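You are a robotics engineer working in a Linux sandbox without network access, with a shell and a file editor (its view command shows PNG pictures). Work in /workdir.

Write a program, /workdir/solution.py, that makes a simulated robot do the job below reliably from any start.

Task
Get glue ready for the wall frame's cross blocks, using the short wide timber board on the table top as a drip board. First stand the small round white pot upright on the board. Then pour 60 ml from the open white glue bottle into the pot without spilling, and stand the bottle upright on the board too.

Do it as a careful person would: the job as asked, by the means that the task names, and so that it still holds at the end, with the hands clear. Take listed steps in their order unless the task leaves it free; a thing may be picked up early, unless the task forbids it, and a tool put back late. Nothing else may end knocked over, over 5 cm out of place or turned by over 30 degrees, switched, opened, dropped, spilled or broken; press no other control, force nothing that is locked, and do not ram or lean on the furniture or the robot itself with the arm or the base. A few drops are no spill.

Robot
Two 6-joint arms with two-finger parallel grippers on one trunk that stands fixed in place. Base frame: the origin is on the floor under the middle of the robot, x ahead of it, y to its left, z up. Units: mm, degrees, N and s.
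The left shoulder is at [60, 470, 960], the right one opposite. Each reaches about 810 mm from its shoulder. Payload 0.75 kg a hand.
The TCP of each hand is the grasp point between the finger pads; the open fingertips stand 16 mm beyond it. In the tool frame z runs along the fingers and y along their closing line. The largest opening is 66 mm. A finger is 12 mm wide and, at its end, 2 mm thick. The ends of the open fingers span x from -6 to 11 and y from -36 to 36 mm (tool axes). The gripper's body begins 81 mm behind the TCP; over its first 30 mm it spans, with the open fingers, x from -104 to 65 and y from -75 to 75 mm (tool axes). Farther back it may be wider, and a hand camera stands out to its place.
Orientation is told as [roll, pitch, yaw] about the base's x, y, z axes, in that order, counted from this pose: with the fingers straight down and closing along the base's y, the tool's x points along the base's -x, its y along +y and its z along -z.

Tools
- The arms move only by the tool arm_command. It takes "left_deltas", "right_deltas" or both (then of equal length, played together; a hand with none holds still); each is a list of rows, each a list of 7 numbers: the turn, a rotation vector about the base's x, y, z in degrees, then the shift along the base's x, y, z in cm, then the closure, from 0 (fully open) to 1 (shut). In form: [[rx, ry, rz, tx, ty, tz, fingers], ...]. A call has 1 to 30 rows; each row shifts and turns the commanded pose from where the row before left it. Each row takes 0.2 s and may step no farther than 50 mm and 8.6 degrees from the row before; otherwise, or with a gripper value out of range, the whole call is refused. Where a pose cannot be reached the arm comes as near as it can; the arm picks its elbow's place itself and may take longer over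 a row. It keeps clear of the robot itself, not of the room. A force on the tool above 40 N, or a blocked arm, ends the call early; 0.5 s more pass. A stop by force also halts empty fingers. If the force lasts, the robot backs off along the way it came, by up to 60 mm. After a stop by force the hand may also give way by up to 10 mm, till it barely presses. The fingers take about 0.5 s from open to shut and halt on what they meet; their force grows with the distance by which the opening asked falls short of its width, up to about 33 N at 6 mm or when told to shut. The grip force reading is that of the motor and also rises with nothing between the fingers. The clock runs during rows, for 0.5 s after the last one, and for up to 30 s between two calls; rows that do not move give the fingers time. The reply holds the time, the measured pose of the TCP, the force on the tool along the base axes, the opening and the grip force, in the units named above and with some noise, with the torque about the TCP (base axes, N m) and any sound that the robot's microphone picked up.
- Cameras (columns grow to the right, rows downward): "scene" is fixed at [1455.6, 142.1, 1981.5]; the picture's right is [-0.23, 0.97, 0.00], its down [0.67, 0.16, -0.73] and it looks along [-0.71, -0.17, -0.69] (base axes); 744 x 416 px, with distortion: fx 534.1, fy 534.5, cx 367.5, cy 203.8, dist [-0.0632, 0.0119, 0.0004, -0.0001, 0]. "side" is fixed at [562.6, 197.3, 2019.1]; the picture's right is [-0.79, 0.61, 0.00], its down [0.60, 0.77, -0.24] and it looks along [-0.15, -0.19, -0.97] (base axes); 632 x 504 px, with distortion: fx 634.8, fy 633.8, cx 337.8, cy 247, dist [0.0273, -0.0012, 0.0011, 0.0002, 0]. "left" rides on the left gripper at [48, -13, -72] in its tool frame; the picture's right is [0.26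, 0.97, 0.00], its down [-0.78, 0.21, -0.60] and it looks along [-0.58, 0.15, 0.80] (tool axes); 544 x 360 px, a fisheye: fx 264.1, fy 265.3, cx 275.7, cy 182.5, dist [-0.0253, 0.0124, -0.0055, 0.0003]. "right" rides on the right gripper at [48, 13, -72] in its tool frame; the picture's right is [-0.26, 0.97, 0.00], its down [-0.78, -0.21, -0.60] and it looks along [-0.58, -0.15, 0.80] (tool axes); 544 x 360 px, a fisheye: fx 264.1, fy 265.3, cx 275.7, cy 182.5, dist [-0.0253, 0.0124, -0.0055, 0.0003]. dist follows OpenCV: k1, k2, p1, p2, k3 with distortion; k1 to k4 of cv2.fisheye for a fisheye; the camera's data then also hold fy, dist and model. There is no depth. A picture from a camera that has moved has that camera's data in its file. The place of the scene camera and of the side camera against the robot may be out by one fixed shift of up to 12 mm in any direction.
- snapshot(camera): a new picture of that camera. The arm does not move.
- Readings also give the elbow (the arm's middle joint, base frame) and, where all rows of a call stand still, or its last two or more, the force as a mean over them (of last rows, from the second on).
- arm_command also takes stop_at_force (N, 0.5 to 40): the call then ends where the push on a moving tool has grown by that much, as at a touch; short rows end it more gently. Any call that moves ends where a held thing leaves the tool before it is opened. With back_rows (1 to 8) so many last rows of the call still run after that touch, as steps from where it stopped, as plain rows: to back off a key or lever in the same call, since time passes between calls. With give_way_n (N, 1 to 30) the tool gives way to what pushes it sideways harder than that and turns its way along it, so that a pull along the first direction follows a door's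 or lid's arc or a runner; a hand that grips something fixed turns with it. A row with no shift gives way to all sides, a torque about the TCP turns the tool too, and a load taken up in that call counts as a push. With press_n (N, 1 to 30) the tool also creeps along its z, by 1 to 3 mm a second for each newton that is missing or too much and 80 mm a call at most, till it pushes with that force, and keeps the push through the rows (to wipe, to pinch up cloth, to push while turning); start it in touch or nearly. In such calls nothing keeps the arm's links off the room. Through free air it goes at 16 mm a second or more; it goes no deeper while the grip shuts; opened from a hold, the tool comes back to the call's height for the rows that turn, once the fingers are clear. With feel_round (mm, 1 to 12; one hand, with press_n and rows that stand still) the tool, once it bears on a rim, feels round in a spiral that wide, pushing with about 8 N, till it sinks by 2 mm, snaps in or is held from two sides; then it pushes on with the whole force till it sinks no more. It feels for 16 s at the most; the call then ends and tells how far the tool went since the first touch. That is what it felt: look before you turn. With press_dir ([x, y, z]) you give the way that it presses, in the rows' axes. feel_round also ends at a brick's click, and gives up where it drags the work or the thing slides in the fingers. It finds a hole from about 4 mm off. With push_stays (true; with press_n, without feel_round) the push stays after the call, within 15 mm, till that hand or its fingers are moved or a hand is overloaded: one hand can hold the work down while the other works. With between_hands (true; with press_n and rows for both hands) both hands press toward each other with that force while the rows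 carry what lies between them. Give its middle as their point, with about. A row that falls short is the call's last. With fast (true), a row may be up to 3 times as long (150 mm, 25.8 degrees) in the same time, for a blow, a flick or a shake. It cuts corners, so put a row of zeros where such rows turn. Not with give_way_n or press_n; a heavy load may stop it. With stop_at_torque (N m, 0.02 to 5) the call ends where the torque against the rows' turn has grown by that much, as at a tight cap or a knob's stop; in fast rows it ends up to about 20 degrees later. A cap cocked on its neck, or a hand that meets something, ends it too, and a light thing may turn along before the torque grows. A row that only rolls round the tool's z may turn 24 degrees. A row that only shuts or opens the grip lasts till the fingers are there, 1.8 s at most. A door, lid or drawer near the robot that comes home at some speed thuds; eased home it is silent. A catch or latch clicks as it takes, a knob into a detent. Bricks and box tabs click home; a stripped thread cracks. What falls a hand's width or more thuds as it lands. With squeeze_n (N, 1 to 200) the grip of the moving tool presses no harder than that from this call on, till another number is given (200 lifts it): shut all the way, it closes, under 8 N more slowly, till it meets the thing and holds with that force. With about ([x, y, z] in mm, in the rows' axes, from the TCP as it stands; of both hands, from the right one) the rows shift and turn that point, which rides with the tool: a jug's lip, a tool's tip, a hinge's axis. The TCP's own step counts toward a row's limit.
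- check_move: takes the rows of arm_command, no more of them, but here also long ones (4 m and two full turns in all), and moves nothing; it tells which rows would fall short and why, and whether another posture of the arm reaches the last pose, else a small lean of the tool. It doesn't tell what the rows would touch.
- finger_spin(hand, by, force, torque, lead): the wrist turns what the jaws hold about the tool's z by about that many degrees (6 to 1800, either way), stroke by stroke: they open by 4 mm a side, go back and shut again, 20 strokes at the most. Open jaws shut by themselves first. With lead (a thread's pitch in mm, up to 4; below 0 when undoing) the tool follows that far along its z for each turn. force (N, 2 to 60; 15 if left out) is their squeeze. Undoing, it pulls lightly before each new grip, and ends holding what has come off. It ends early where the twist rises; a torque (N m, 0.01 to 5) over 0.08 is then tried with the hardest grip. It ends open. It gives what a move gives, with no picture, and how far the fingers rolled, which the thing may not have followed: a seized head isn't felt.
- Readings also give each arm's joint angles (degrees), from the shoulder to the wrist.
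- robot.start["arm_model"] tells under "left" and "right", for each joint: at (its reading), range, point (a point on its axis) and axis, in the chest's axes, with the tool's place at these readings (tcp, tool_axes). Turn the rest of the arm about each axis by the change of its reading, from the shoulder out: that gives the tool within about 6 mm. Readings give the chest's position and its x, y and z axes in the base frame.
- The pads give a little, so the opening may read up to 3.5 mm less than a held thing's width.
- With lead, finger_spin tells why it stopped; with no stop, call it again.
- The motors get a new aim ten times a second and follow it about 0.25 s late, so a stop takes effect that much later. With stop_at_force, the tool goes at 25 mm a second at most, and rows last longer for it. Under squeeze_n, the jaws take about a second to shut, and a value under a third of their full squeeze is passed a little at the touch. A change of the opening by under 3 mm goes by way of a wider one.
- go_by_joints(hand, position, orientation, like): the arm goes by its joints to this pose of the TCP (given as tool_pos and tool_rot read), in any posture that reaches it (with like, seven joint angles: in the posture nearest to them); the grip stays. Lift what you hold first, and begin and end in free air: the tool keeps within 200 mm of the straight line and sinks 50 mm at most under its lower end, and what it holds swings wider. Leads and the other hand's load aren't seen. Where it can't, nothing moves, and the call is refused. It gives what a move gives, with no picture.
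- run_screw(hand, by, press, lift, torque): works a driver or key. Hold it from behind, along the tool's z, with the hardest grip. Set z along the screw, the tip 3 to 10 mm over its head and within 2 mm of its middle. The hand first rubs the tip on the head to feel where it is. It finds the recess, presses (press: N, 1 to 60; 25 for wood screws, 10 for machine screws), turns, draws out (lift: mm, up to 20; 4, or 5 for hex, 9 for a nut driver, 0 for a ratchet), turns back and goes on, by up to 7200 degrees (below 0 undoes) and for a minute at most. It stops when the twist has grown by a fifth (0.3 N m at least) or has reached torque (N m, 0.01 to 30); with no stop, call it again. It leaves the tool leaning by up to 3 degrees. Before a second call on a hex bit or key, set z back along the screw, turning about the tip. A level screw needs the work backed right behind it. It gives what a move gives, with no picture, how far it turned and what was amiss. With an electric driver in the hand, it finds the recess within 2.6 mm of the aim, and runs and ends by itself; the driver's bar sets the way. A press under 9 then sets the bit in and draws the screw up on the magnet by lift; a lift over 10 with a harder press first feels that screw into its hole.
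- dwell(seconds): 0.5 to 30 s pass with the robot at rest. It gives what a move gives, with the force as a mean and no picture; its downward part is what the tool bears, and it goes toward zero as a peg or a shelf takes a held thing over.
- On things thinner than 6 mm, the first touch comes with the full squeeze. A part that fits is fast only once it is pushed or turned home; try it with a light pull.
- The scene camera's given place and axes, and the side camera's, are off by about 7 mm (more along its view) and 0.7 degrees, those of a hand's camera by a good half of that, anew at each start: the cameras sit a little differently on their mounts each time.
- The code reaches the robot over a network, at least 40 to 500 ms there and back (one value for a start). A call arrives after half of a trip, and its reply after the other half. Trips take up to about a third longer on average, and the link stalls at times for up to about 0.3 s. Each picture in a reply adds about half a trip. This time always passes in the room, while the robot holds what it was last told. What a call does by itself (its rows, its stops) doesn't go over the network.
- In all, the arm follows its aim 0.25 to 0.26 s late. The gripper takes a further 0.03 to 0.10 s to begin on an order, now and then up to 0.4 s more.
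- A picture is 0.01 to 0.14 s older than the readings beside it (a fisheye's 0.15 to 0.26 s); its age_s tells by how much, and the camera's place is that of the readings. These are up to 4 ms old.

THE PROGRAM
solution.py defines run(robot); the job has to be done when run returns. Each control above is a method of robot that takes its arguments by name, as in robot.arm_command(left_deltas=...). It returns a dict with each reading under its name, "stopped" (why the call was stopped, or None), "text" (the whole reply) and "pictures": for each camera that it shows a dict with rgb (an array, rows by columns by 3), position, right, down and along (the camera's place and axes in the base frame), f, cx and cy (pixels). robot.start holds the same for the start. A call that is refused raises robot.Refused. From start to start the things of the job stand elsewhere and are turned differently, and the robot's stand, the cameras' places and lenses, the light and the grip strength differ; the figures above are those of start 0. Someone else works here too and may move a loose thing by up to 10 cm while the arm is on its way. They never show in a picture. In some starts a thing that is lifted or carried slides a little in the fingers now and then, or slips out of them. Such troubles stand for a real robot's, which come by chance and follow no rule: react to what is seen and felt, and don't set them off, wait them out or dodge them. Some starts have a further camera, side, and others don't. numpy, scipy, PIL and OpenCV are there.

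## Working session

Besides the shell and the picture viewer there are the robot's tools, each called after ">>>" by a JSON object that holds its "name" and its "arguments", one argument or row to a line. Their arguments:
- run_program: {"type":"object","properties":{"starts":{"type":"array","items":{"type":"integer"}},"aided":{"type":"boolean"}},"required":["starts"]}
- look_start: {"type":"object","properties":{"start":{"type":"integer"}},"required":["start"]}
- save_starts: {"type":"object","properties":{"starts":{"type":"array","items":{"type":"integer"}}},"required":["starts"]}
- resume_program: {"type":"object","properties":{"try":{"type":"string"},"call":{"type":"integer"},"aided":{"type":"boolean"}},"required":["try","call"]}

Start 0 reads:
time: 0.0
left_tool_pos: [260.2, 129.2, 1152.0]
left_tool_rot: [0.5, 0.3, -0.1]
left_contact_force: [-0.3, 0.1, 1.0]
left_moment: [0.01, 0.02, -0.02]
left_gripper_width: 66.1
left_finger_force: 0.0
left_joint angles: [59.6, 11.5, 0.0, 57.1, 0.0, 112.0, 59.5]
left_elbow: [119.5, 369.0, 1241.3]
right_tool_pos: [266.1, -643.4, 1144.7]
right_tool_rot: [1.1, 1.3, 0.0]
right_contact_force: [0.4, 0.1, 0.9]
right_moment: [0.0, 0.0, 0.01]
right_gripper_width: 65.9
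right_finger_force: 0.1
right_joint angles: [-40.1, -13.9, 0.0, 88.7, 0.0, 107.0, -40.1]
right_elbow: [49.5, -461.7, 1265.6]
chest position: [-0.1, 0.1, 960.1]
chest axes: [[1.0, 0.0, 0.0], [0.0, 1.0, 0.0], [0.0, 0.0, 1.0]]
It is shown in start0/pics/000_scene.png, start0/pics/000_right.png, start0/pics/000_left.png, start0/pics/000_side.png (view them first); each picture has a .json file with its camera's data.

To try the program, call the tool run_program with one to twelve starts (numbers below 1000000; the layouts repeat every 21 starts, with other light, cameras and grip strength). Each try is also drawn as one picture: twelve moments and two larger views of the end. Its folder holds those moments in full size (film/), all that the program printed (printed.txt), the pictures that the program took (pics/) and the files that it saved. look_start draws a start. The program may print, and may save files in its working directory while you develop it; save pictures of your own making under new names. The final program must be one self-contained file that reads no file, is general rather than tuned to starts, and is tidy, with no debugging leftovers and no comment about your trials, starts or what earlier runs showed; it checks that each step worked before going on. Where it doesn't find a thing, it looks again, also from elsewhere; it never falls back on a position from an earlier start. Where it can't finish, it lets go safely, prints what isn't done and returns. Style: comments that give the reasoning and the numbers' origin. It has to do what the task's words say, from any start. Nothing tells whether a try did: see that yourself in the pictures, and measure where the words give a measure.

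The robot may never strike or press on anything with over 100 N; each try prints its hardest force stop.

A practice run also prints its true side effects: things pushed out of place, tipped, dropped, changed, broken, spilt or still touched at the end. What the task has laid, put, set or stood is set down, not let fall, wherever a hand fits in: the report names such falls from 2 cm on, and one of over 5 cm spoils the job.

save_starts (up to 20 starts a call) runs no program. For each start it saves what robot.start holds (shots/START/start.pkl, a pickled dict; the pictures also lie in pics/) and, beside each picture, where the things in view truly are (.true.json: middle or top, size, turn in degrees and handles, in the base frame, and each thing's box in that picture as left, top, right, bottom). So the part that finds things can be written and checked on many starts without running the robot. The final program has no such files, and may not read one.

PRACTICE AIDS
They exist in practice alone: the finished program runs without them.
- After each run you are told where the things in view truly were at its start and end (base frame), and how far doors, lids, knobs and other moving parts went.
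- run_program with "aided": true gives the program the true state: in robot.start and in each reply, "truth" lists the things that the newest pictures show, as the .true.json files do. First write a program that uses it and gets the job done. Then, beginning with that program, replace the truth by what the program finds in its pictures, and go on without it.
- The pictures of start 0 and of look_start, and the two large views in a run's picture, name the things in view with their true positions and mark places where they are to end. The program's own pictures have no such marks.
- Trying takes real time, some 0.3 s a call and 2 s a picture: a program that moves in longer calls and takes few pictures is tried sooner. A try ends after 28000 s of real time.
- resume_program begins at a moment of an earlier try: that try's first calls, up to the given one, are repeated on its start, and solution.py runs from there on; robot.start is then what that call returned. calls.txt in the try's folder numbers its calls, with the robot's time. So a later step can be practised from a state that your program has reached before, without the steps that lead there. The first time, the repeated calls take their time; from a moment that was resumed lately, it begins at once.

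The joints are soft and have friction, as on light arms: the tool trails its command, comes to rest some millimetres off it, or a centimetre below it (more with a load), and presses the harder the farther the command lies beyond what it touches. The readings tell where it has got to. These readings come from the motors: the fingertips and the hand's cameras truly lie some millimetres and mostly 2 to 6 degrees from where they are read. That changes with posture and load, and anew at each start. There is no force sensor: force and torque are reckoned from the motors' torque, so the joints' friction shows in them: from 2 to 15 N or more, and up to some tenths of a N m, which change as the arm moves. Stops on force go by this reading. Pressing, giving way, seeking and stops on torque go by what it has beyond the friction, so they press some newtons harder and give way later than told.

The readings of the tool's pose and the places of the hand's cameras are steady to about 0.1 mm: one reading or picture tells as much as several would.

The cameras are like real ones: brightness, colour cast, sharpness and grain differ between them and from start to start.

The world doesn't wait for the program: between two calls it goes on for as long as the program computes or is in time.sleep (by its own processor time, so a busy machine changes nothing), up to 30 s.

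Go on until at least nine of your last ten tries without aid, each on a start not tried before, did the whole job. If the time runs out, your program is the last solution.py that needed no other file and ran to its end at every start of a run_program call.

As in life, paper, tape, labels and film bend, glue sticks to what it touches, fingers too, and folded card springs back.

```bash
cd /workdir; ls -laR . | head -50; cat start0/pics/*.json; nproc; free -g; python3 -c "import cv2, scipy, numpy; print(cv2.__version__, scipy.__version__, numpy.__version__)"
```

```text
.:
total 16
drwxr-xr-x  4 agent agent 4096 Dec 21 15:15 .
drwxr-xr-x 22 root  root  4096 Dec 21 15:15 ..
drwxr-xr-x  2 agent agent 4096 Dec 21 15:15 pics
drwxr-xr-x  3 agent agent 4096 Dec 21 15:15 start0

./pics:
total 8
drwxr-xr-x 2 agent agent 4096 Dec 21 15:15 .
drwxr-xr-x 4 agent agent 4096 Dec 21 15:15 ..

./start0:
total 12
drwxr-xr-x 3 agent agent 4096 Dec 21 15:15 .
drwxr-xr-x 4 agent agent 4096 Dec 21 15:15 ..
drwxr-xr-x 2 agent agent 4096 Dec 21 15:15 pics

./start0/pics:
total 1208
drwxr-xr-x 2 agent agent   4096 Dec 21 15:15 .
drwxr-xr-x 3 agent agent   4096 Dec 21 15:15 ..
-rw-r--r-- 1 agent agent    269 Jan  1  1970 000_left.json
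-rw-r--r-- 1 agent agent 250472 Jan  1  1970 000_left.png
-rw-r--r-- 1 agent agent    275 Jan  1  1970 000_right.json
-rw-r--r-- 1 agent agent 219439 Jan  1  1970 000_right.png
-rw-r--r-- 1 agent agent    274 Jan  1  1970 000_scene.json
-rw-r--r-- 1 agent agent 358702 Jan  1  1970 000_scene.png
-rw-r--r-- 1 agent agent    273 Jan  1  1970 000_side.json
-rw-r--r-- 1 agent agent 376006 Jan  1  1970 000_side.png
{"position": [212.5, 116.2, 1223.7], "right": [-0.2546, 0.967, 0.0096], "down": [0.779, 0.1992, 0.5945], "along": [0.573, 0.1588, -0.804], "f": 264.1, "cx": 275.7, "cy": 182.5, "fy": 265.3, "dist": [-0.0253, 0.0124, -0.0055, 0.0003], "model": "fisheye", "age_s": 0.211}{"position": [219.3, -632.8, 1219.4], "right": [0.2565, 0.9664, 0.0131], "down": [0.7889, -0.2171, 0.5749], "along": [0.5584, -0.1371, -0.8181], "f": 264.1, "cx": 275.7, "cy": 182.5, "fy": 265.3, "dist": [-0.0253, 0.0124, -0.0055, 0.0003], "model": "fisheye", "age_s": 0.232}{"position": [1455.6, 142.1, 1981.5], "right": [-0.2275, 0.9738, 0.0], "down": [0.6705, 0.1566, -0.7252], "along": [-0.7062, -0.165, -0.6885], "f": 534.1, "cx": 367.5, "cy": 203.8, "fy": 534.5, "dist": [-0.0632, 0.0119, 0.0004, -0.0001, 0], "model": "radial", "age_s": 0.09}{"position": [562.6, 197.3, 2019.1], "right": [-0.789, 0.6144, 0.0], "down": [0.5962, 0.7656, -0.2416], "along": [-0.1484, -0.1906, -0.9704], "f": 634.8, "cx": 337.8, "cy": 247.0, "fy": 633.8, "dist": [0.0273, -0.0012, 0.0011, 0.0002, 0], "model": "radial", "age_s": 0.044}2
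               total        used        free      shared  buff/cache   available
Mem:               3           0           3           0           0           3
Swap:              0           0           0
4.12.0 1.16.1 2.3.5
```

View /workdir/start0/pics/000_scene.png

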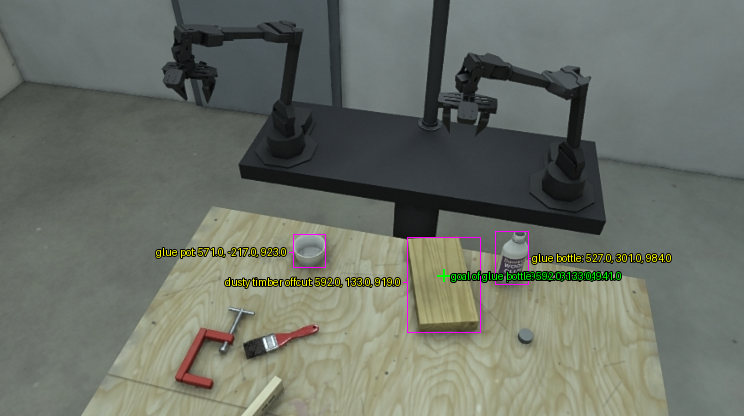

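View /workdir/start0/pics/000_side.png

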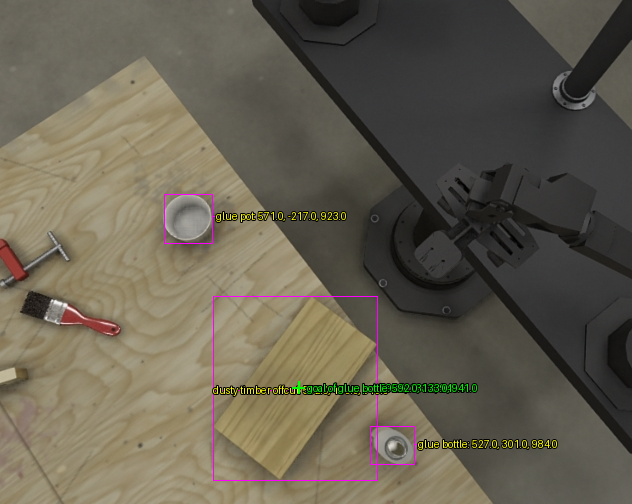

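View /workdir/start0/pics/000_left.png

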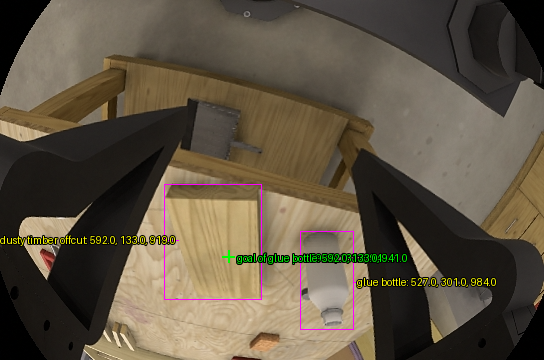

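View /workdir/start0/pics/000_right.png

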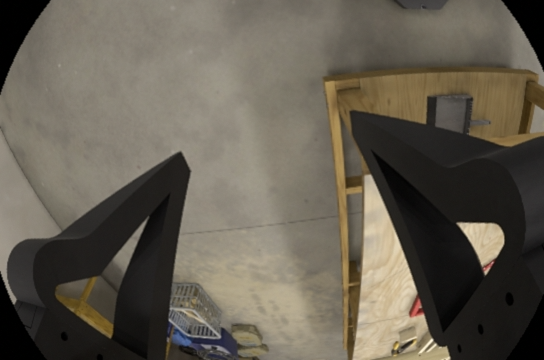

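>>> {"name": "save_starts", "arguments": {
  "starts": [0,1,2,3,4,5,6,7,8,9,10,11,12,13,14,15,16,17,18,19]
}}

```text
shots/0: start.pkl, pics/000_scene.true.json, pics/000_right.true.json, pics/000_left.true.json, pics/000_side.true.json
shots/1: start.pkl, pics/000_scene.true.json, pics/000_right.true.json, pics/000_left.true.json, pics/000_side.true.json
shots/2: start.pkl, pics/000_scene.true.json, pics/000_right.true.json, pics/000_left.true.json, pics/000_side.true.json
shots/3: start.pkl, pics/000_scene.true.json, pics/000_right.true.json, pics/000_left.true.json, pics/000_side.true.json
shots/4: start.pkl, pics/000_scene.true.json, pics/000_right.true.json, pics/000_left.true.json, pics/000_side.true.json
shots/5: start.pkl, pics/000_scene.true.json, pics/000_right.true.json, pics/000_left.true.json, pics/000_side.true.json
shots/6: start.pkl, pics/000_scene.true.json, pics/000_right.true.json, pics/000_left.true.json, pics/000_side.true.json
shots/7: start.pkl, pics/000_scene.true.json, pics/000_right.true.json, pics/000_left.true.json, pics/000_side.true.json
shots/8: start.pkl, pics/000_scene.true.json, pics/000_right.true.json, pics/000_left.true.json, pics/000_side.true.json
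shots/9: start.pkl, pics/000_scene.true.json, pics/000_right.true.json, pics/000_left.true.json, pics/000_side.true.json
shots/10: start.pkl, pics/000_scene.true.json, pics/000_right.true.json, pics/000_left.true.json, pics/000_side.true.json
shots/11: start.pkl, pics/000_scene.true.json, pics/000_right.true.json, pics/000_left.true.json, pics/000_side.true.json
shots/12: start.pkl, pics/000_scene.true.json, pics/000_right.true.json, pics/000_left.true.json, pics/000_side.true.json
shots/13: start.pkl, pics/000_scene.true.json, pics/000_right.true.json, pics/000_left.true.json, pics/000_side.true.json
shots/14: start.pkl, pics/000_scene.true.json, pics/000_right.true.json, pics/000_left.true.json, pics/000_side.true.json
shots/15: start.pkl, pics/000_scene.true.json, pics/000_right.true.json, pics/000_left.true.json, pics/000_side.true.json
shots/16: start.pkl, pics/000_scene.true.json, pics/000_right.true.json, pics/000_left.true.json, pics/000_side.true.json
shots/17: start.pkl, pics/000_scene.true.json, pics/000_right.true.json, pics/000_left.true.json, pics/000_side.true.json
shots/18: start.pkl, pics/000_scene.true.json, pics/000_right.true.json, pics/000_left.true.json, pics/000_side.true.json
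shots/19: start.pkl, pics/000_scene.true.json, pics/000_right.true.json, pics/000_left.true.json, pics/000_side.true.json
```

```bash
cd /workdir; ls shots/0 shots/0/pics; cat shots/0/pics/000_scene.true.json; echo; python3 -c "
import pickle
s=pickle.load(open('shots/0/start.pkl','rb'))
for k,v in s.items():
    if k=='pictures':
        for c,p in v.items(): print(c,{a:(b.shape if hasattr(b,'shape') and a=='rgb' else b) for a,b in p.items()})
    else: print(k,repr(v))
"
```

```text
shots/0:
pics
start.pkl

shots/0/pics:
000_left.json
000_left.png
000_left.true.json
000_right.json
000_right.png
000_right.true.json
000_scene.json
000_scene.png
000_scene.true.json
000_side.json
000_side.png
000_side.true.json
{"time_s": 0.0, "things": [{"name": "glue pot", "centre": [571.0, -217.0, 923.0], "size": [84.0, 82.0, 45.0], "yaw": -109.0, "tilt": 0, "foot_top_z": [900.0, 945.0], "box": [293, 234, 325, 267]}, {"name": "dusty timber offcut", "centre": [592.0, 133.0, 919.0], "size": [270.0, 140.0, 38.0], "yaw": 16.0, "tilt": 0, "foot_top_z": [900.0, 938.0], "box": [407, 237, 480, 332]}, {"name": "glue bottle", "centre": [527.0, 301.0, 984.0], "size": [64.0, 45.0, 168.0], "yaw": 109.0, "tilt": 0, "foot_top_z": [900.0, 1068.0], "box": [495, 231, 528, 284]}]}
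stopped None
text 'time: 0.0\nleft_tool_pos: [260.2, 129.2, 1152.0]\nleft_tool_rot: [0.5, 0.3, -0.1]\nleft_contact_force: [-0.3, 0.1, 1.0]\nleft_moment: [0.01, 0.02, -0.02]\nleft_gripper_width: 66.1\nleft_finger_force: 0.0\nleft_joint angles: [59.6, 11.5, 0.0, 57.1, 0.0, 112.0, 59.5]\nleft_elbow: [119.5, 369.0, 1241.3]\nright_tool_pos: [266.1, -643.4, 1144.7]\nright_tool_rot: [1.1, 1.3, 0.0]\nright_contact_force: [0.4, 0.1, 0.9]\nright_moment: [0.0, 0.0, 0.01]\nright_gripper_width: 65.9\nright_finger_force: 0.1\nright_joint angles: [-40.1, -13.9, 0.0, 88.7, 0.0, 107.0, -40.1]\nright_elbow: [49.5, -461.7, 1265.6]\nchest position: [-0.1, 0.1, 960.1]\nchest axes: [[1.0, 0.0, 0.0], [0.0, 1.0, 0.0], [0.0, 0.0, 1.0]]'
time 0.0
left_tool_pos [260.2, 129.2, 1152.0]
left_tool_rot [0.5, 0.3, -0.1]
left_contact_force [-0.3, 0.1, 1.0]
left_moment [0.01, 0.02, -0.02]
left_gripper_width 66.1
left_finger_force 0.0
left_joint angles [59.6, 11.5, 0.0, 57.1, 0.0, 112.0, 59.5]
left_elbow [119.5, 369.0, 1241.3]
right_tool_pos [266.1, -643.4, 1144.7]
right_tool_rot [1.1, 1.3, 0.0]
right_contact_force [0.4, 0.1, 0.9]
right_moment [0.0, 0.0, 0.01]
right_gripper_width 65.9
right_finger_force 0.1
right_joint angles [-40.1, -13.9, 0.0, 88.7, 0.0, 107.0, -40.1]
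right_elbow [49.5, -461.7, 1265.6]
chest position [-0.1, 0.1, 960.1]
chest axes [[1.0, 0.0, 0.0], [0.0, 1.0, 0.0], [0.0, 0.0, 1.0]]
scene {'position': array([1455.6,  142.1, 1981.5]), 'right': array([-0.2275,  0.9738,  0.    ]), 'down': array([ 0.6705,  0.1566, -0.7252]), 'along': array([-0.7062, -0.165 , -0.6885]), 'f': 534.1, 'cx': 367.5, 'cy': 203.8, 'fy': 534.5, 'dist': array([-0.0632,  0.0119,  0.0004, -0.0001,  0.    ]), 'model': 'radial', 'age_s': 0.09, 'rgb': (416, 744, 3)}
right {'position': array([ 219.3, -632.8, 1219.4]), 'right': array([0.2565, 0.9664, 0.0131]), 'down': array([ 0.7889, -0.2171,  0.5749]), 'along': array([ 0.5584, -0.1371, -0.8181]), 'f': 264.1, 'cx': 275.7, 'cy': 182.5, 'fy': 265.3, 'dist': array([-0.0253,  0.0124, -0.0055,  0.0003]), 'model': 'fisheye', 'age_s': 0.232, 'rgb': (360, 544, 3)}
left {'position': array([ 212.5,  116.2, 1223.7]), 'right': array([-0.2546,  0.967 ,  0.0096]), 'down': array([0.779 , 0.1992, 0.5945]), 'along': array([ 0.573 ,  0.1588, -0.804 ]), 'f': 264.1, 'cx': 275.7, 'cy': 182.5, 'fy': 265.3, 'dist': array([-0.0253,  0.0124, -0.0055,  0.0003]), 'model': 'fisheye', 'age_s': 0.211, 'rgb': (360, 544, 3)}
side {'position': array([ 562.6,  197.3, 2019.1]), 'right': array([-0.789 ,  0.6144,  0.    ]), 'down': array([ 0.5962,  0.7656, -0.2416]), 'along': array([-0.1484, -0.1906, -0.9704]), 'f': 634.8, 'cx': 337.8, 'cy': 247.0, 'fy': 633.8, 'dist': array([ 0.0273, -0.0012,  0.0011,  0.0002,  0.    ]), 'model': 'radial', 'age_s': 0.044, 'rgb': (504, 632, 3)}
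arm_model {'left': {'at': [59.6, 11.49, 0.0, 57.1, 0.02, 112.02, 59.48], 'range': [[-175.0, 175.0], [-104.0, 70.0], [0.0, 0.0], [2.0, 178.0], [-175.0, 175.0], [-105.0, 126.0], [-175.0, 175.0]], 'point': [[60.0, 470.0, -48.0], [60.0, 470.0, 0.0], [60.0, 470.0, 0.0], [119.8, 368.1, 282.1], [214.0, 207.6, 355.2], [261.1, 127.3, 391.7], [260.5, 128.2, 286.9]], 'axis': [[0.0, 0.0, -1.0], [0.8625, 0.5061, 0.0], [0.0, 0.0, 0.0], [0.8625, 0.5061, 0.0], [-0.4712, 0.8029, -0.3651], [0.8625, 0.506, -0.0003], [0.0056, -0.009, 0.9999]], 'slides': [False, False, False, False, False, False, False], 'tcp': [260.1, 129.1, 191.9], 'tool_axes': [[-1.0, 0.0014, 0.0048], [0.0014, 1.0, 0.009], [-0.0048, 0.009, -0.9999]]}, 'right': {'at': [-40.12, -13.89, 0.0, 88.68, 0.02, 106.97, -40.14], 'range': [[-175.0, 175.0], [-104.0, 70.0], [0.0, 0.0], [2.0, 178.0], [-175.0, 175.0], [-105.0, 126.0], [-175.0, 175.0]], 'point': [[60.0, -470.0, -48.1], [60.0, -470.0, 0.0], [60.0, -470.0, 0.0], [49.1, -460.8, 305.5], [196.7, -585.2, 358.0], [270.5, -647.4, 384.3], [268.1, -645.3, 279.6]], 'axis': [[0.0, 0.0, 1.0], [0.6444, 0.7647, 0.0], [0.0, 0.0, 0.0], [0.6444, 0.7647, 0.0], [0.7379, -0.6218, 0.2624], [0.6444, 0.7647, 0.0004], [-0.0231, 0.02, -0.9995]], 'slides': [False, False, False, False, False, False, False], 'tcp': [266.0, -643.4, 184.6], 'tool_axes': [[-0.9998, 0.0002, 0.0223], [0.0007, 0.9998, 0.02], [-0.0223, 0.02, -0.9996]]}}
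```

>>> {"name": "save_starts", "arguments": {
  "starts": [20,21,22,23,24,25,26,27,28,29,30,31,32,33,34,35,36,37,38,39]
}}

```text
shots/20: start.pkl, pics/000_scene.true.json, pics/000_right.true.json, pics/000_left.true.json, pics/000_side.true.json
shots/21: start.pkl, pics/000_scene.true.json, pics/000_right.true.json, pics/000_left.true.json, pics/000_side.true.json
shots/22: start.pkl, pics/000_scene.true.json, pics/000_right.true.json, pics/000_left.true.json, pics/000_side.true.json
shots/23: start.pkl, pics/000_scene.true.json, pics/000_right.true.json, pics/000_left.true.json, pics/000_side.true.json
shots/24: start.pkl, pics/000_scene.true.json, pics/000_right.true.json, pics/000_left.true.json, pics/000_side.true.json
shots/25: start.pkl, pics/000_scene.true.json, pics/000_right.true.json, pics/000_left.true.json, pics/000_side.true.json
shots/26: start.pkl, pics/000_scene.true.json, pics/000_right.true.json, pics/000_left.true.json, pics/000_side.true.json
shots/27: start.pkl, pics/000_scene.true.json, pics/000_right.true.json, pics/000_left.true.json, pics/000_side.true.json
shots/28: start.pkl, pics/000_scene.true.json, pics/000_right.true.json, pics/000_left.true.json, pics/000_side.true.json
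shots/29: start.pkl, pics/000_scene.true.json, pics/000_right.true.json, pics/000_left.true.json, pics/000_side.true.json
shots/30: start.pkl, pics/000_scene.true.json, pics/000_right.true.json, pics/000_left.true.json, pics/000_side.true.json
shots/31: start.pkl, pics/000_scene.true.json, pics/000_right.true.json, pics/000_left.true.json, pics/000_side.true.json
shots/32: start.pkl, pics/000_scene.true.json, pics/000_right.true.json, pics/000_left.true.json, pics/000_side.true.json
shots/33: start.pkl, pics/000_scene.true.json, pics/000_right.true.json, pics/000_left.true.json, pics/000_side.true.json
shots/34: start.pkl, pics/000_scene.true.json, pics/000_right.true.json, pics/000_left.true.json, pics/000_side.true.json
shots/35: start.pkl, pics/000_scene.true.json, pics/000_right.true.json, pics/000_left.true.json, pics/000_side.true.json
shots/36: start.pkl, pics/000_scene.true.json, pics/000_right.true.json, pics/000_left.true.json, pics/000_side.true.json
shots/37: start.pkl, pics/000_scene.true.json, pics/000_right.true.json, pics/000_left.true.json, pics/000_side.true.json
shots/38: start.pkl, pics/000_scene.true.json, pics/000_right.true.json, pics/000_left.true.json, pics/000_side.true.json
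shots/39: start.pkl, pics/000_scene.true.json, pics/000_right.true.json, pics/000_left.true.json, pics/000_side.true.json
```

```bash
cd /workdir; mkdir -p dev; cat > dev/list.py <<'E'
import pickle,json,glob
import numpy as np, cv2
for i in range(40):
    s=pickle.load(open(f'shots/{i}/start.pkl','rb'))
    th={}
    for f in glob.glob(f'shots/{i}/pics/*.true.json'):
        for t in json.load(open(f))['things']: th[t['name']]=t
    print(i,[k for k in ('side',) if k in s], s['scene']['position'], s['scene']['rgb'].shape, s['left_tool_pos'], s['right_tool_pos'])
    for n,t in th.items(): print('    ',n,t['centre'],t['size'],t['yaw'],t['tilt'],t['foot_top_z'], {k:v for k,v in t.items() if k not in ('name','centre','size','yaw','tilt','foot_top_z','box')})
E
python3 dev/list.py
```

```text
Traceback (most recent call last):
  File "/workdir/dev/list.py", line 8, in <module>
    print(i,[k for k in ('side',) if k in s], s['scene']['position'], s['scene']['rgb'].shape, s['left_tool_pos'], s['right_tool_pos'])
                                              ~^^^^^^^^^
KeyError: 'scene'
```

```bash
cd /workdir; cat > dev/mont.py <<'E'
import cv2, numpy as np, sys
def mont(ims, cols, w=None):
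    h=max(i.shape[0] for i in ims); ww=max(i.shape[1] for i in ims)
    rows=(len(ims)+cols-1)//cols
    M=np.zeros((rows*h,cols*ww,3),np.uint8)
    for k,i in enumerate(ims):
        M[(k//cols)*h:(k//cols)*h+i.shape[0],(k%cols)*ww:(k%cols)*ww+i.shape[1]]=i
    return M
if __name__=='__main__':
    import pickle
    for part in range(4):
        ims=[]
        for i in range(part*6,part*6+6):
            s=pickle.load(open(f'shots/{i}/start.pkl','rb'))
            im=s['scene']['rgb'][:,:,::-1].copy(); cv2.putText(im,str(i),(5,25),0,0.9,(0,255,255),2); ims.append(im)
        cv2.imwrite(f'dev/m{part}.png',mont(ims,2))
E
python3 dev/mont.py
```

```text
Traceback (most recent call last):
  File "/workdir/dev/mont.py", line 15, in <module>
    im=s['scene']['rgb'][:,:,::-1].copy(); cv2.putText(im,str(i),(5,25),0,0.9,(0,255,255),2); ims.append(im)
       ~^^^^^^^^^
KeyError: 'scene'
```

```bash
cd /workdir; sed -i "s/s\['scene'\]/s['pictures']['scene']/g; s/if k in s\]/if k in s['pictures']]/" dev/list.py dev/mont.py; python3 dev/list.py; python3 dev/mont.py
```

```text
0 ['side'] [1455.6  142.1 1981.5] (416, 744, 3) [260.2, 129.2, 1152.0] [266.1, -643.4, 1144.7]
     glue pot [571.0, -217.0, 923.0] [84.0, 82.0, 45.0] -109.0 0 [900.0, 945.0] {}
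     dusty timber offcut [592.0, 133.0, 919.0] [270.0, 140.0, 38.0] 16.0 0 [900.0, 938.0] {}
     glue bottle [527.0, 301.0, 984.0] [64.0, 45.0, 168.0] 109.0 0 [900.0, 1068.0] {}
1 ['side'] [1365.8 -267.8 1656.3] (416, 744, 3) [300.7, 470.3, 1157.9] [221.5, -685.1, 1146.5]
     glue pot [628.0, -324.0, 923.0] [84.0, 82.0, 45.0] 37.0 0 [900.0, 945.0] {}
     dusty timber offcut [568.0, -49.0, 919.0] [270.0, 140.0, 38.0] -20.0 0 [900.0, 938.0] {}
     glue bottle [527.0, 220.0, 984.0] [64.0, 45.0, 168.0] -114.0 0 [900.0, 1068.0] {}
2 ['side'] [ 198.1 -821.2 1746.3] (416, 744, 3) [267.3, 113.2, 1150.9] [267.9, -640.1, 1148.2]
     glue pot [588.0, -177.0, 923.0] [84.0, 82.0, 45.0] -85.0 0 [900.0, 945.0] {}
     dusty timber offcut [527.0, 65.0, 919.0] [270.0, 140.0, 38.0] 98.0 0 [900.0, 938.0] {}
     glue bottle [593.0, 402.0, 984.0] [64.0, 45.0, 168.0] -72.0 0 [900.0, 1068.0] {}
3 ['side'] [ 854.3 -930.4 1760.5] (416, 744, 3) [279.8, 78.9, 1150.6] [280.0, -217.6, 1152.5]
     glue pot [535.0, -322.0, 923.0] [84.0, 82.0, 45.0] -22.0 0 [900.0, 945.0] {}
     dusty timber offcut [556.0, -82.0, 919.0] [270.0, 140.0, 38.0] 1.0 0 [900.0, 938.0] {}
     glue bottle [591.0, 192.0, 984.0] [64.0, 45.0, 168.0] -28.0 0 [900.0, 1068.0] {}
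4 ['side'] [  563.  -1036.7  1577.2] (416, 744, 3) [273.6, 97.0, 1151.0] [244.8, -665.6, 1147.4]
     glue pot [595.0, -335.0, 923.0] [84.0, 82.0, 45.0] -48.0 0 [900.0, 945.0] {}
     dusty timber offcut [595.0, 101.0, 919.0] [270.0, 140.0, 38.0] -163.0 0 [900.0, 938.0] {}
     glue bottle [615.0, 271.0, 984.0] [64.0, 45.0, 168.0] -170.0 0 [900.0, 1068.0] {}
5 ['side'] [1693.1 -227.3 2318.1] (416, 744, 3) [255.6, 137.7, 1151.8] [268.1, -641.7, 1144.3]
     glue pot [693.0, -114.0, 923.0] [84.0, 82.0, 45.0] -175.0 0 [900.0, 945.0] {}
     dusty timber offcut [540.0, 72.0, 919.0] [270.0, 140.0, 38.0] -90.0 0 [900.0, 938.0] {}
     glue bottle [571.0, 257.0, 984.0] [64.0, 45.0, 168.0] -83.0 0 [900.0, 1068.0] {}
6 ['side'] [1063.2   83.4 1799.3] (416, 744, 3) [300.6, 469.7, 1158.1] [302.8, -288.8, 1152.9]
     glue pot [536.0, -396.0, 923.0] [84.0, 82.0, 45.0] 151.0 0 [900.0, 945.0] {}
     dusty timber offcut [463.0, -222.0, 919.0] [270.0, 140.0, 38.0] 3.0 0 [900.0, 938.0] {}
     glue bottle [523.0, 10.0, 984.0] [64.0, 45.0, 168.0] 130.0 0 [900.0, 1068.0] {}
     glue bottle cap [550.0, -100.0, 908.0] [34.0, 34.0, 16.0] -90.0 0 [900.0, 916.0] {}
7 ['side'] [1189.9   55.5 1481. ] (416, 744, 3) [280.7, 74.6, 1151.0] [298.5, -190.3, 1152.3]
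     glue pot [510.0, -261.0, 923.0] [84.0, 82.0, 45.0] 148.0 0 [900.0, 945.0] {}
     dusty timber offcut [568.0, -67.0, 919.0] [270.0, 140.0, 38.0] -155.0 0 [900.0, 938.0] {}
     glue bottle [584.0, 279.0, 984.0] [64.0, 45.0, 168.0] -62.0 0 [900.0, 1068.0] {}
8 ['side'] [1101.4  298.1 1590.9] (416, 744, 3) [268.1, 112.2, 1151.4] [239.5, -670.5, 1145.9]
     glue pot [624.0, -229.0, 923.0] [84.0, 82.0, 45.0] -114.0 0 [900.0, 945.0] {}
     dusty timber offcut [540.0, -19.0, 919.0] [270.0, 140.0, 38.0] -90.0 0 [900.0, 938.0] {}
     glue bottle [579.0, 229.0, 984.0] [64.0, 45.0, 168.0] 81.0 0 [900.0, 1068.0] {}
9 ['side'] [1210.1 -407.5 1880.7] (416, 744, 3) [300.8, 470.3, 1171.5] [234.0, -676.4, 1166.9]
     glue pot [670.0, -285.0, 923.0] [84.0, 82.0, 45.0] -16.0 0 [900.0, 945.0] {}
     dusty timber offcut [670.0, -62.0, 919.0] [270.0, 140.0, 38.0] 21.0 0 [900.0, 938.0] {}
     glue bottle [617.0, 288.0, 984.0] [64.0, 45.0, 168.0] -153.0 0 [900.0, 1068.0] {}
10 ['side'] [ 671.3 -898.2 1761.1] (416, 744, 3) [269.4, 108.1, 1151.1] [247.0, -663.9, 1147.0]
     glue pot [599.0, -259.0, 923.0] [84.0, 82.0, 45.0] -3.0 0 [900.0, 945.0] {}
     dusty timber offcut [645.0, 58.0, 919.0] [270.0, 140.0, 38.0] -169.0 0 [900.0, 938.0] {}
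     glue bottle [590.0, 232.0, 984.0] [64.0, 45.0, 168.0] 28.0 0 [900.0, 1068.0] {}
11 ['side'] [  741.  -1132.6  1961.2] (416, 744, 3) [263.1, 122.4, 1151.7] [259.0, -651.2, 1148.1]
     glue pot [639.0, -244.0, 923.0] [84.0, 82.0, 45.0] -89.0 0 [900.0, 945.0] {}
     dusty timber offcut [537.0, 76.0, 919.0] [270.0, 140.0, 38.0] 89.0 0 [900.0, 938.0] {}
     glue bottle [521.0, 363.0, 984.0] [64.0, 45.0, 168.0] -38.0 0 [900.0, 1068.0] {}
12 ['side'] [1297.9 1026.7 2028.5] (416, 744, 3) [294.1, 197.9, 1151.4] [271.3, -102.3, 1151.3]
     glue pot [580.0, -164.0, 923.0] [84.0, 82.0, 45.0] -70.0 0 [900.0, 945.0] {}
     dusty timber offcut [509.0, 163.0, 919.0] [270.0, 140.0, 38.0] -96.0 0 [900.0, 938.0] {}
     glue bottle [673.0, 341.0, 984.0] [64.0, 45.0, 168.0] 117.0 0 [900.0, 1068.0] {}
13 ['side'] [ 549.3 -483.7 1724.7] (416, 744, 3) [280.2, 77.0, 1150.4] [295.1, -197.1, 1152.2]
     glue pot [503.0, -254.0, 923.0] [84.0, 82.0, 45.0] 56.0 0 [900.0, 945.0] {}
     dusty timber offcut [584.0, -85.0, 919.0] [270.0, 140.0, 38.0] -169.0 0 [900.0, 938.0] {}
     glue bottle [662.0, 256.0, 984.0] [64.0, 45.0, 168.0] 147.0 0 [900.0, 1068.0] {}
14 ['side'] [ 948.9 -534.9 1660.5] (416, 744, 3) [282.0, 69.7, 1150.7] [284.8, -210.5, 1151.8]
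     glue pot [519.0, -400.0, 923.0] [84.0, 82.0, 45.0] -55.0 0 [900.0, 945.0] {}
     dusty timber offcut [620.0, -62.0, 919.0] [270.0, 140.0, 38.0] 93.0 0 [900.0, 938.0] {}
     glue bottle [621.0, 264.0, 984.0] [64.0, 45.0, 168.0] 5.0 0 [900.0, 1068.0] {}
15 ['side'] [ 962.  -560.5 1721.1] (416, 744, 3) [300.5, 470.2, 1157.6] [286.6, -207.1, 1152.4]
     glue pot [523.0, -407.0, 923.0] [84.0, 82.0, 45.0] 57.0 0 [900.0, 945.0] {}
     dusty timber offcut [595.0, -114.0, 919.0] [270.0, 140.0, 38.0] 155.0 0 [900.0, 938.0] {}
     glue bottle [521.0, 188.0, 984.0] [64.0, 45.0, 168.0] -11.0 0 [900.0, 1068.0] {}
16 ['side'] [ 996.  -744.5 1982.6] (416, 744, 3) [298.3, 192.3, 1151.8] [300.5, -469.9, 1158.3]
     glue pot [502.0, -164.0, 923.0] [84.0, 82.0, 45.0] -110.0 0 [900.0, 945.0] {}
     dusty timber offcut [552.0, 77.0, 919.0] [270.0, 140.0, 38.0] -92.0 0 [900.0, 938.0] {}
     glue bottle [532.0, 445.0, 984.0] [64.0, 45.0, 168.0] 56.0 0 [900.0, 1068.0] {}
17 ['side'] [1001.5 -543.2 1575.1] (416, 744, 3) [281.4, 72.5, 1150.5] [309.3, -172.6, 1151.6]
     glue pot [651.0, -305.0, 923.0] [84.0, 82.0, 45.0] 30.0 0 [900.0, 945.0] {}
     dusty timber offcut [561.0, -66.0, 919.0] [270.0, 140.0, 38.0] 175.0 0 [900.0, 938.0] {}
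     glue bottle [589.0, 314.0, 984.0] [64.0, 45.0, 168.0] -172.0 0 [900.0, 1068.0] {}
18 ['side'] [1291.9  666.8 1812.7] (416, 744, 3) [300.3, 470.0, 1158.1] [276.1, -222.7, 1152.3]
     glue pot [519.0, -379.0, 923.0] [84.0, 82.0, 45.0] -30.0 0 [900.0, 945.0] {}
     dusty timber offcut [519.0, -163.0, 919.0] [270.0, 140.0, 38.0] 91.0 0 [900.0, 938.0] {}
     glue bottle [593.0, 222.0, 984.0] [64.0, 45.0, 168.0] 107.0 0 [900.0, 1068.0] {}
19 ['side'] [1002.1 -798.  1598.8] (416, 744, 3) [264.9, 118.7, 1151.2] [266.9, -642.2, 1147.6]
     glue pot [618.0, -230.0, 923.0] [84.0, 82.0, 45.0] -2.0 0 [900.0, 945.0] {}
     dusty timber offcut [590.0, 118.0, 919.0] [270.0, 140.0, 38.0] -90.0 0 [900.0, 938.0] {}
     glue bottle [648.0, 389.0, 984.0] [64.0, 45.0, 168.0] -30.0 0 [900.0, 1068.0] {}
20 ['side'] [  34.7 -747.  1726.8] (416, 744, 3) [262.2, 124.6, 1151.9] [265.1, -644.2, 1142.5]
     glue pot [586.0, -166.0, 923.0] [84.0, 82.0, 45.0] 166.0 0 [900.0, 945.0] {}
     dusty timber offcut [624.0, 96.0, 919.0] [270.0, 140.0, 38.0] -162.0 0 [900.0, 938.0] {}
     glue bottle [616.0, 274.0, 984.0] [64.0, 45.0, 168.0] 138.0 0 [900.0, 1068.0] {}
21 ['side'] [1686.8  210.  2307. ] (416, 744, 3) [255.7, 137.2, 1152.0] [265.8, -643.5, 1145.0]
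     glue pot [571.0, -217.0, 923.0] [84.0, 82.0, 45.0] -109.0 0 [900.0, 945.0] {}
     dusty timber offcut [592.0, 133.0, 919.0] [270.0, 140.0, 38.0] 16.0 0 [900.0, 938.0] {}
     glue bottle [527.0, 301.0, 984.0] [64.0, 45.0, 168.0] 109.0 0 [900.0, 1068.0] {}
22 ['side'] [1398.3 -214.6 1612.7] (416, 744, 3) [300.7, 469.6, 1158.0] [221.4, -684.8, 1145.8]
     glue pot [628.0, -324.0, 923.0] [84.0, 82.0, 45.0] 37.0 0 [900.0, 945.0] {}
     dusty timber offcut [568.0, -49.0, 919.0] [270.0, 140.0, 38.0] -20.0 0 [900.0, 938.0] {}
     glue bottle [527.0, 220.0, 984.0] [64.0, 45.0, 168.0] -114.0 0 [900.0, 1068.0] {}
23 ['side'] [   3.8 -728.8 1738.6] (416, 744, 3) [262.2, 124.2, 1151.0] [268.1, -640.3, 1148.3]
     glue pot [588.0, -177.0, 923.0] [84.0, 82.0, 45.0] -85.0 0 [900.0, 945.0] {}
     dusty timber offcut [527.0, 65.0, 919.0] [270.0, 140.0, 38.0] 98.0 0 [900.0, 938.0] {}
     glue bottle [593.0, 402.0, 984.0] [64.0, 45.0, 168.0] -72.0 0 [900.0, 1068.0] {}
24 ['side'] [ 696.2 -608.3 1680.5] (416, 744, 3) [300.3, 470.5, 1157.8] [282.2, -214.9, 1152.0]
     glue pot [535.0, -322.0, 923.0] [84.0, 82.0, 45.0] -22.0 0 [900.0, 945.0] {}
     dusty timber offcut [556.0, -82.0, 919.0] [270.0, 140.0, 38.0] 1.0 0 [900.0, 938.0] {}
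     glue bottle [591.0, 192.0, 984.0] [64.0, 45.0, 168.0] -28.0 0 [900.0, 1068.0] {}
25 ['side'] [ 957.2 -896.4 1589.5] (416, 744, 3) [280.1, 77.7, 1150.5] [244.8, -665.6, 1147.1]
     glue pot [595.0, -335.0, 923.0] [84.0, 82.0, 45.0] -48.0 0 [900.0, 945.0] {}
     dusty timber offcut [595.0, 101.0, 919.0] [270.0, 140.0, 38.0] -163.0 0 [900.0, 938.0] {}
     glue bottle [615.0, 271.0, 984.0] [64.0, 45.0, 168.0] -170.0 0 [900.0, 1068.0] {}
26 ['side'] [1161.4  193.2 1690.3] (416, 744, 3) [264.1, 120.6, 1151.7] [267.8, -641.5, 1143.9]
     glue pot [693.0, -114.0, 923.0] [84.0, 82.0, 45.0] -175.0 0 [900.0, 945.0] {}
     dusty timber offcut [540.0, 72.0, 919.0] [270.0, 140.0, 38.0] -90.0 0 [900.0, 938.0] {}
     glue bottle [571.0, 257.0, 984.0] [64.0, 45.0, 168.0] -83.0 0 [900.0, 1068.0] {}
27 ['side'] [ 948.8  764.4 2020.9] (416, 744, 3) [300.2, 469.5, 1158.0] [288.4, -388.5, 1153.6]
     glue pot [536.0, -396.0, 923.0] [84.0, 82.0, 45.0] 151.0 0 [900.0, 945.0] {}
     dusty timber offcut [463.0, -222.0, 919.0] [270.0, 140.0, 38.0] 3.0 0 [900.0, 938.0] {}
     glue bottle [523.0, 10.0, 984.0] [64.0, 45.0, 168.0] 130.0 0 [900.0, 1068.0] {}
28 ['side'] [1262.8  513.1 1778.7] (416, 744, 3) [279.5, 80.6, 1150.9] [296.4, -193.2, 1152.7]
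     glue pot [510.0, -261.0, 923.0] [84.0, 82.0, 45.0] 148.0 0 [900.0, 945.0] {}
     dusty timber offcut [568.0, -67.0, 919.0] [270.0, 140.0, 38.0] -155.0 0 [900.0, 938.0] {}
     glue bottle [584.0, 279.0, 984.0] [64.0, 45.0, 168.0] -62.0 0 [900.0, 1068.0] {}
29 ['side'] [1170.7  113.6 1646.3] (416, 744, 3) [281.5, 71.7, 1151.1] [239.1, -670.4, 1145.3]
     glue pot [624.0, -229.0, 923.0] [84.0, 82.0, 45.0] -114.0 0 [900.0, 945.0] {}
     dusty timber offcut [540.0, -19.0, 919.0] [270.0, 140.0, 38.0] -90.0 0 [900.0, 938.0] {}
     glue bottle [579.0, 229.0, 984.0] [64.0, 45.0, 168.0] 81.0 0 [900.0, 1068.0] {}
30 ['side'] [1373.8  -17.7 1640.5] (416, 744, 3) [274.0, 94.7, 1151.5] [234.4, -676.9, 1171.8]
     glue pot [670.0, -285.0, 923.0] [84.0, 82.0, 45.0] -16.0 0 [900.0, 945.0] {}
     dusty timber offcut [670.0, -62.0, 919.0] [270.0, 140.0, 38.0] 21.0 0 [900.0, 938.0] {}
     glue bottle [617.0, 288.0, 984.0] [64.0, 45.0, 168.0] -153.0 0 [900.0, 1068.0] {}
31 ['side'] [  733.9 -1040.8  2100.1] (416, 744, 3) [281.1, 72.8, 1150.9] [247.1, -663.9, 1147.1]
     glue pot [599.0, -259.0, 923.0] [84.0, 82.0, 45.0] -3.0 0 [900.0, 945.0] {}
     dusty timber offcut [645.0, 58.0, 919.0] [270.0, 140.0, 38.0] -169.0 0 [900.0, 938.0] {}
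     glue bottle [590.0, 232.0, 984.0] [64.0, 45.0, 168.0] 28.0 0 [900.0, 1068.0] {}
32 ['side'] [ 495.8 -707.7 1916.7] (416, 744, 3) [264.1, 119.9, 1151.8] [259.3, -651.1, 1148.3]
     glue pot [639.0, -244.0, 923.0] [84.0, 82.0, 45.0] -88.0 0 [900.0, 945.0] {}
     dusty timber offcut [537.0, 76.0, 919.0] [270.0, 140.0, 38.0] 89.0 0 [900.0, 938.0] {}
     glue bottle [521.0, 363.0, 984.0] [64.0, 45.0, 168.0] -38.0 0 [900.0, 1068.0] {}
33 ['side'] [ 377.4 -710.4 1696.4] (416, 744, 3) [294.3, 198.0, 1151.6] [300.1, -470.5, 1158.0]
     glue pot [580.0, -164.0, 923.0] [84.0, 82.0, 45.0] -70.0 0 [900.0, 945.0] {}
     dusty timber offcut [509.0, 163.0, 919.0] [270.0, 140.0, 38.0] -95.0 0 [900.0, 938.0] {}
     glue bottle [673.0, 341.0, 984.0] [64.0, 45.0, 168.0] 117.0 0 [900.0, 1068.0] {}
34 ['side'] [ 479.7 -535.9 1683.6] (416, 744, 3) [276.6, 88.5, 1150.9] [296.4, -194.4, 1152.6]
     glue pot [503.0, -254.0, 923.0] [84.0, 82.0, 45.0] 56.0 0 [900.0, 945.0] {}
     dusty timber offcut [584.0, -85.0, 919.0] [270.0, 140.0, 38.0] -169.0 0 [900.0, 938.0] {}
     glue bottle [662.0, 256.0, 984.0] [64.0, 45.0, 168.0] 147.0 0 [900.0, 1068.0] {}
35 ['side'] [ 312.8 -728.4 1654.1] (416, 744, 3) [300.5, 470.3, 1158.2] [295.7, -195.5, 1152.2]
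     glue pot [519.0, -400.0, 923.0] [84.0, 82.0, 45.0] -55.0 0 [900.0, 945.0] {}
     dusty timber offcut [620.0, -62.0, 919.0] [270.0, 140.0, 38.0] 93.0 0 [900.0, 938.0] {}
     glue bottle [621.0, 264.0, 984.0] [64.0, 45.0, 168.0] 5.0 0 [900.0, 1068.0] {}
36 ['side'] [1144.9 -723.4 1685.7] (416, 744, 3) [300.6, 470.2, 1158.2] [194.1, -703.1, 1145.3]
     glue pot [523.0, -407.0, 923.0] [84.0, 82.0, 45.0] 57.0 0 [900.0, 945.0] {}
     dusty timber offcut [595.0, -114.0, 919.0] [270.0, 140.0, 38.0] 155.0 0 [900.0, 938.0] {}
     glue bottle [521.0, 188.0, 984.0] [64.0, 45.0, 168.0] -11.0 0 [900.0, 1068.0] {}
37 ['side'] [1172.  -352.3 1905.5] (416, 744, 3) [305.0, 181.1, 1151.7] [269.8, -106.9, 1151.2]
     glue pot [502.0, -164.0, 923.0] [84.0, 82.0, 45.0] -110.0 0 [900.0, 945.0] {}
     dusty timber offcut [552.0, 77.0, 919.0] [270.0, 140.0, 38.0] -92.0 0 [900.0, 938.0] {}
     glue bottle [532.0, 445.0, 984.0] [64.0, 45.0, 168.0] 56.0 0 [900.0, 1068.0] {}
38 ['side'] [ 942.1 -802.1 1737.5] (416, 744, 3) [300.6, 470.5, 1158.4] [229.5, -678.8, 1145.9]
     glue pot [651.0, -305.0, 923.0] [84.0, 82.0, 45.0] 30.0 0 [900.0, 945.0] {}
     dusty timber offcut [561.0, -66.0, 919.0] [270.0, 140.0, 38.0] 175.0 0 [900.0, 938.0] {}
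     glue bottle [589.0, 314.0, 984.0] [64.0, 45.0, 168.0] -172.0 0 [900.0, 1068.0] {}
39 ['side'] [1253.9   14.3 1569.9] (416, 744, 3) [300.4, 470.0, 1157.9] [307.2, -284.8, 1152.6]
     glue pot [519.0, -379.0, 923.0] [84.0, 82.0, 45.0] -30.0 0 [900.0, 945.0] {}
     dusty timber offcut [519.0, -163.0, 919.0] [270.0, 140.0, 38.0] 91.0 0 [900.0, 938.0] {}
     glue bottle [593.0, 222.0, 984.0] [64.0, 45.0, 168.0] 107.0 0 [900.0, 1068.0] {}
```

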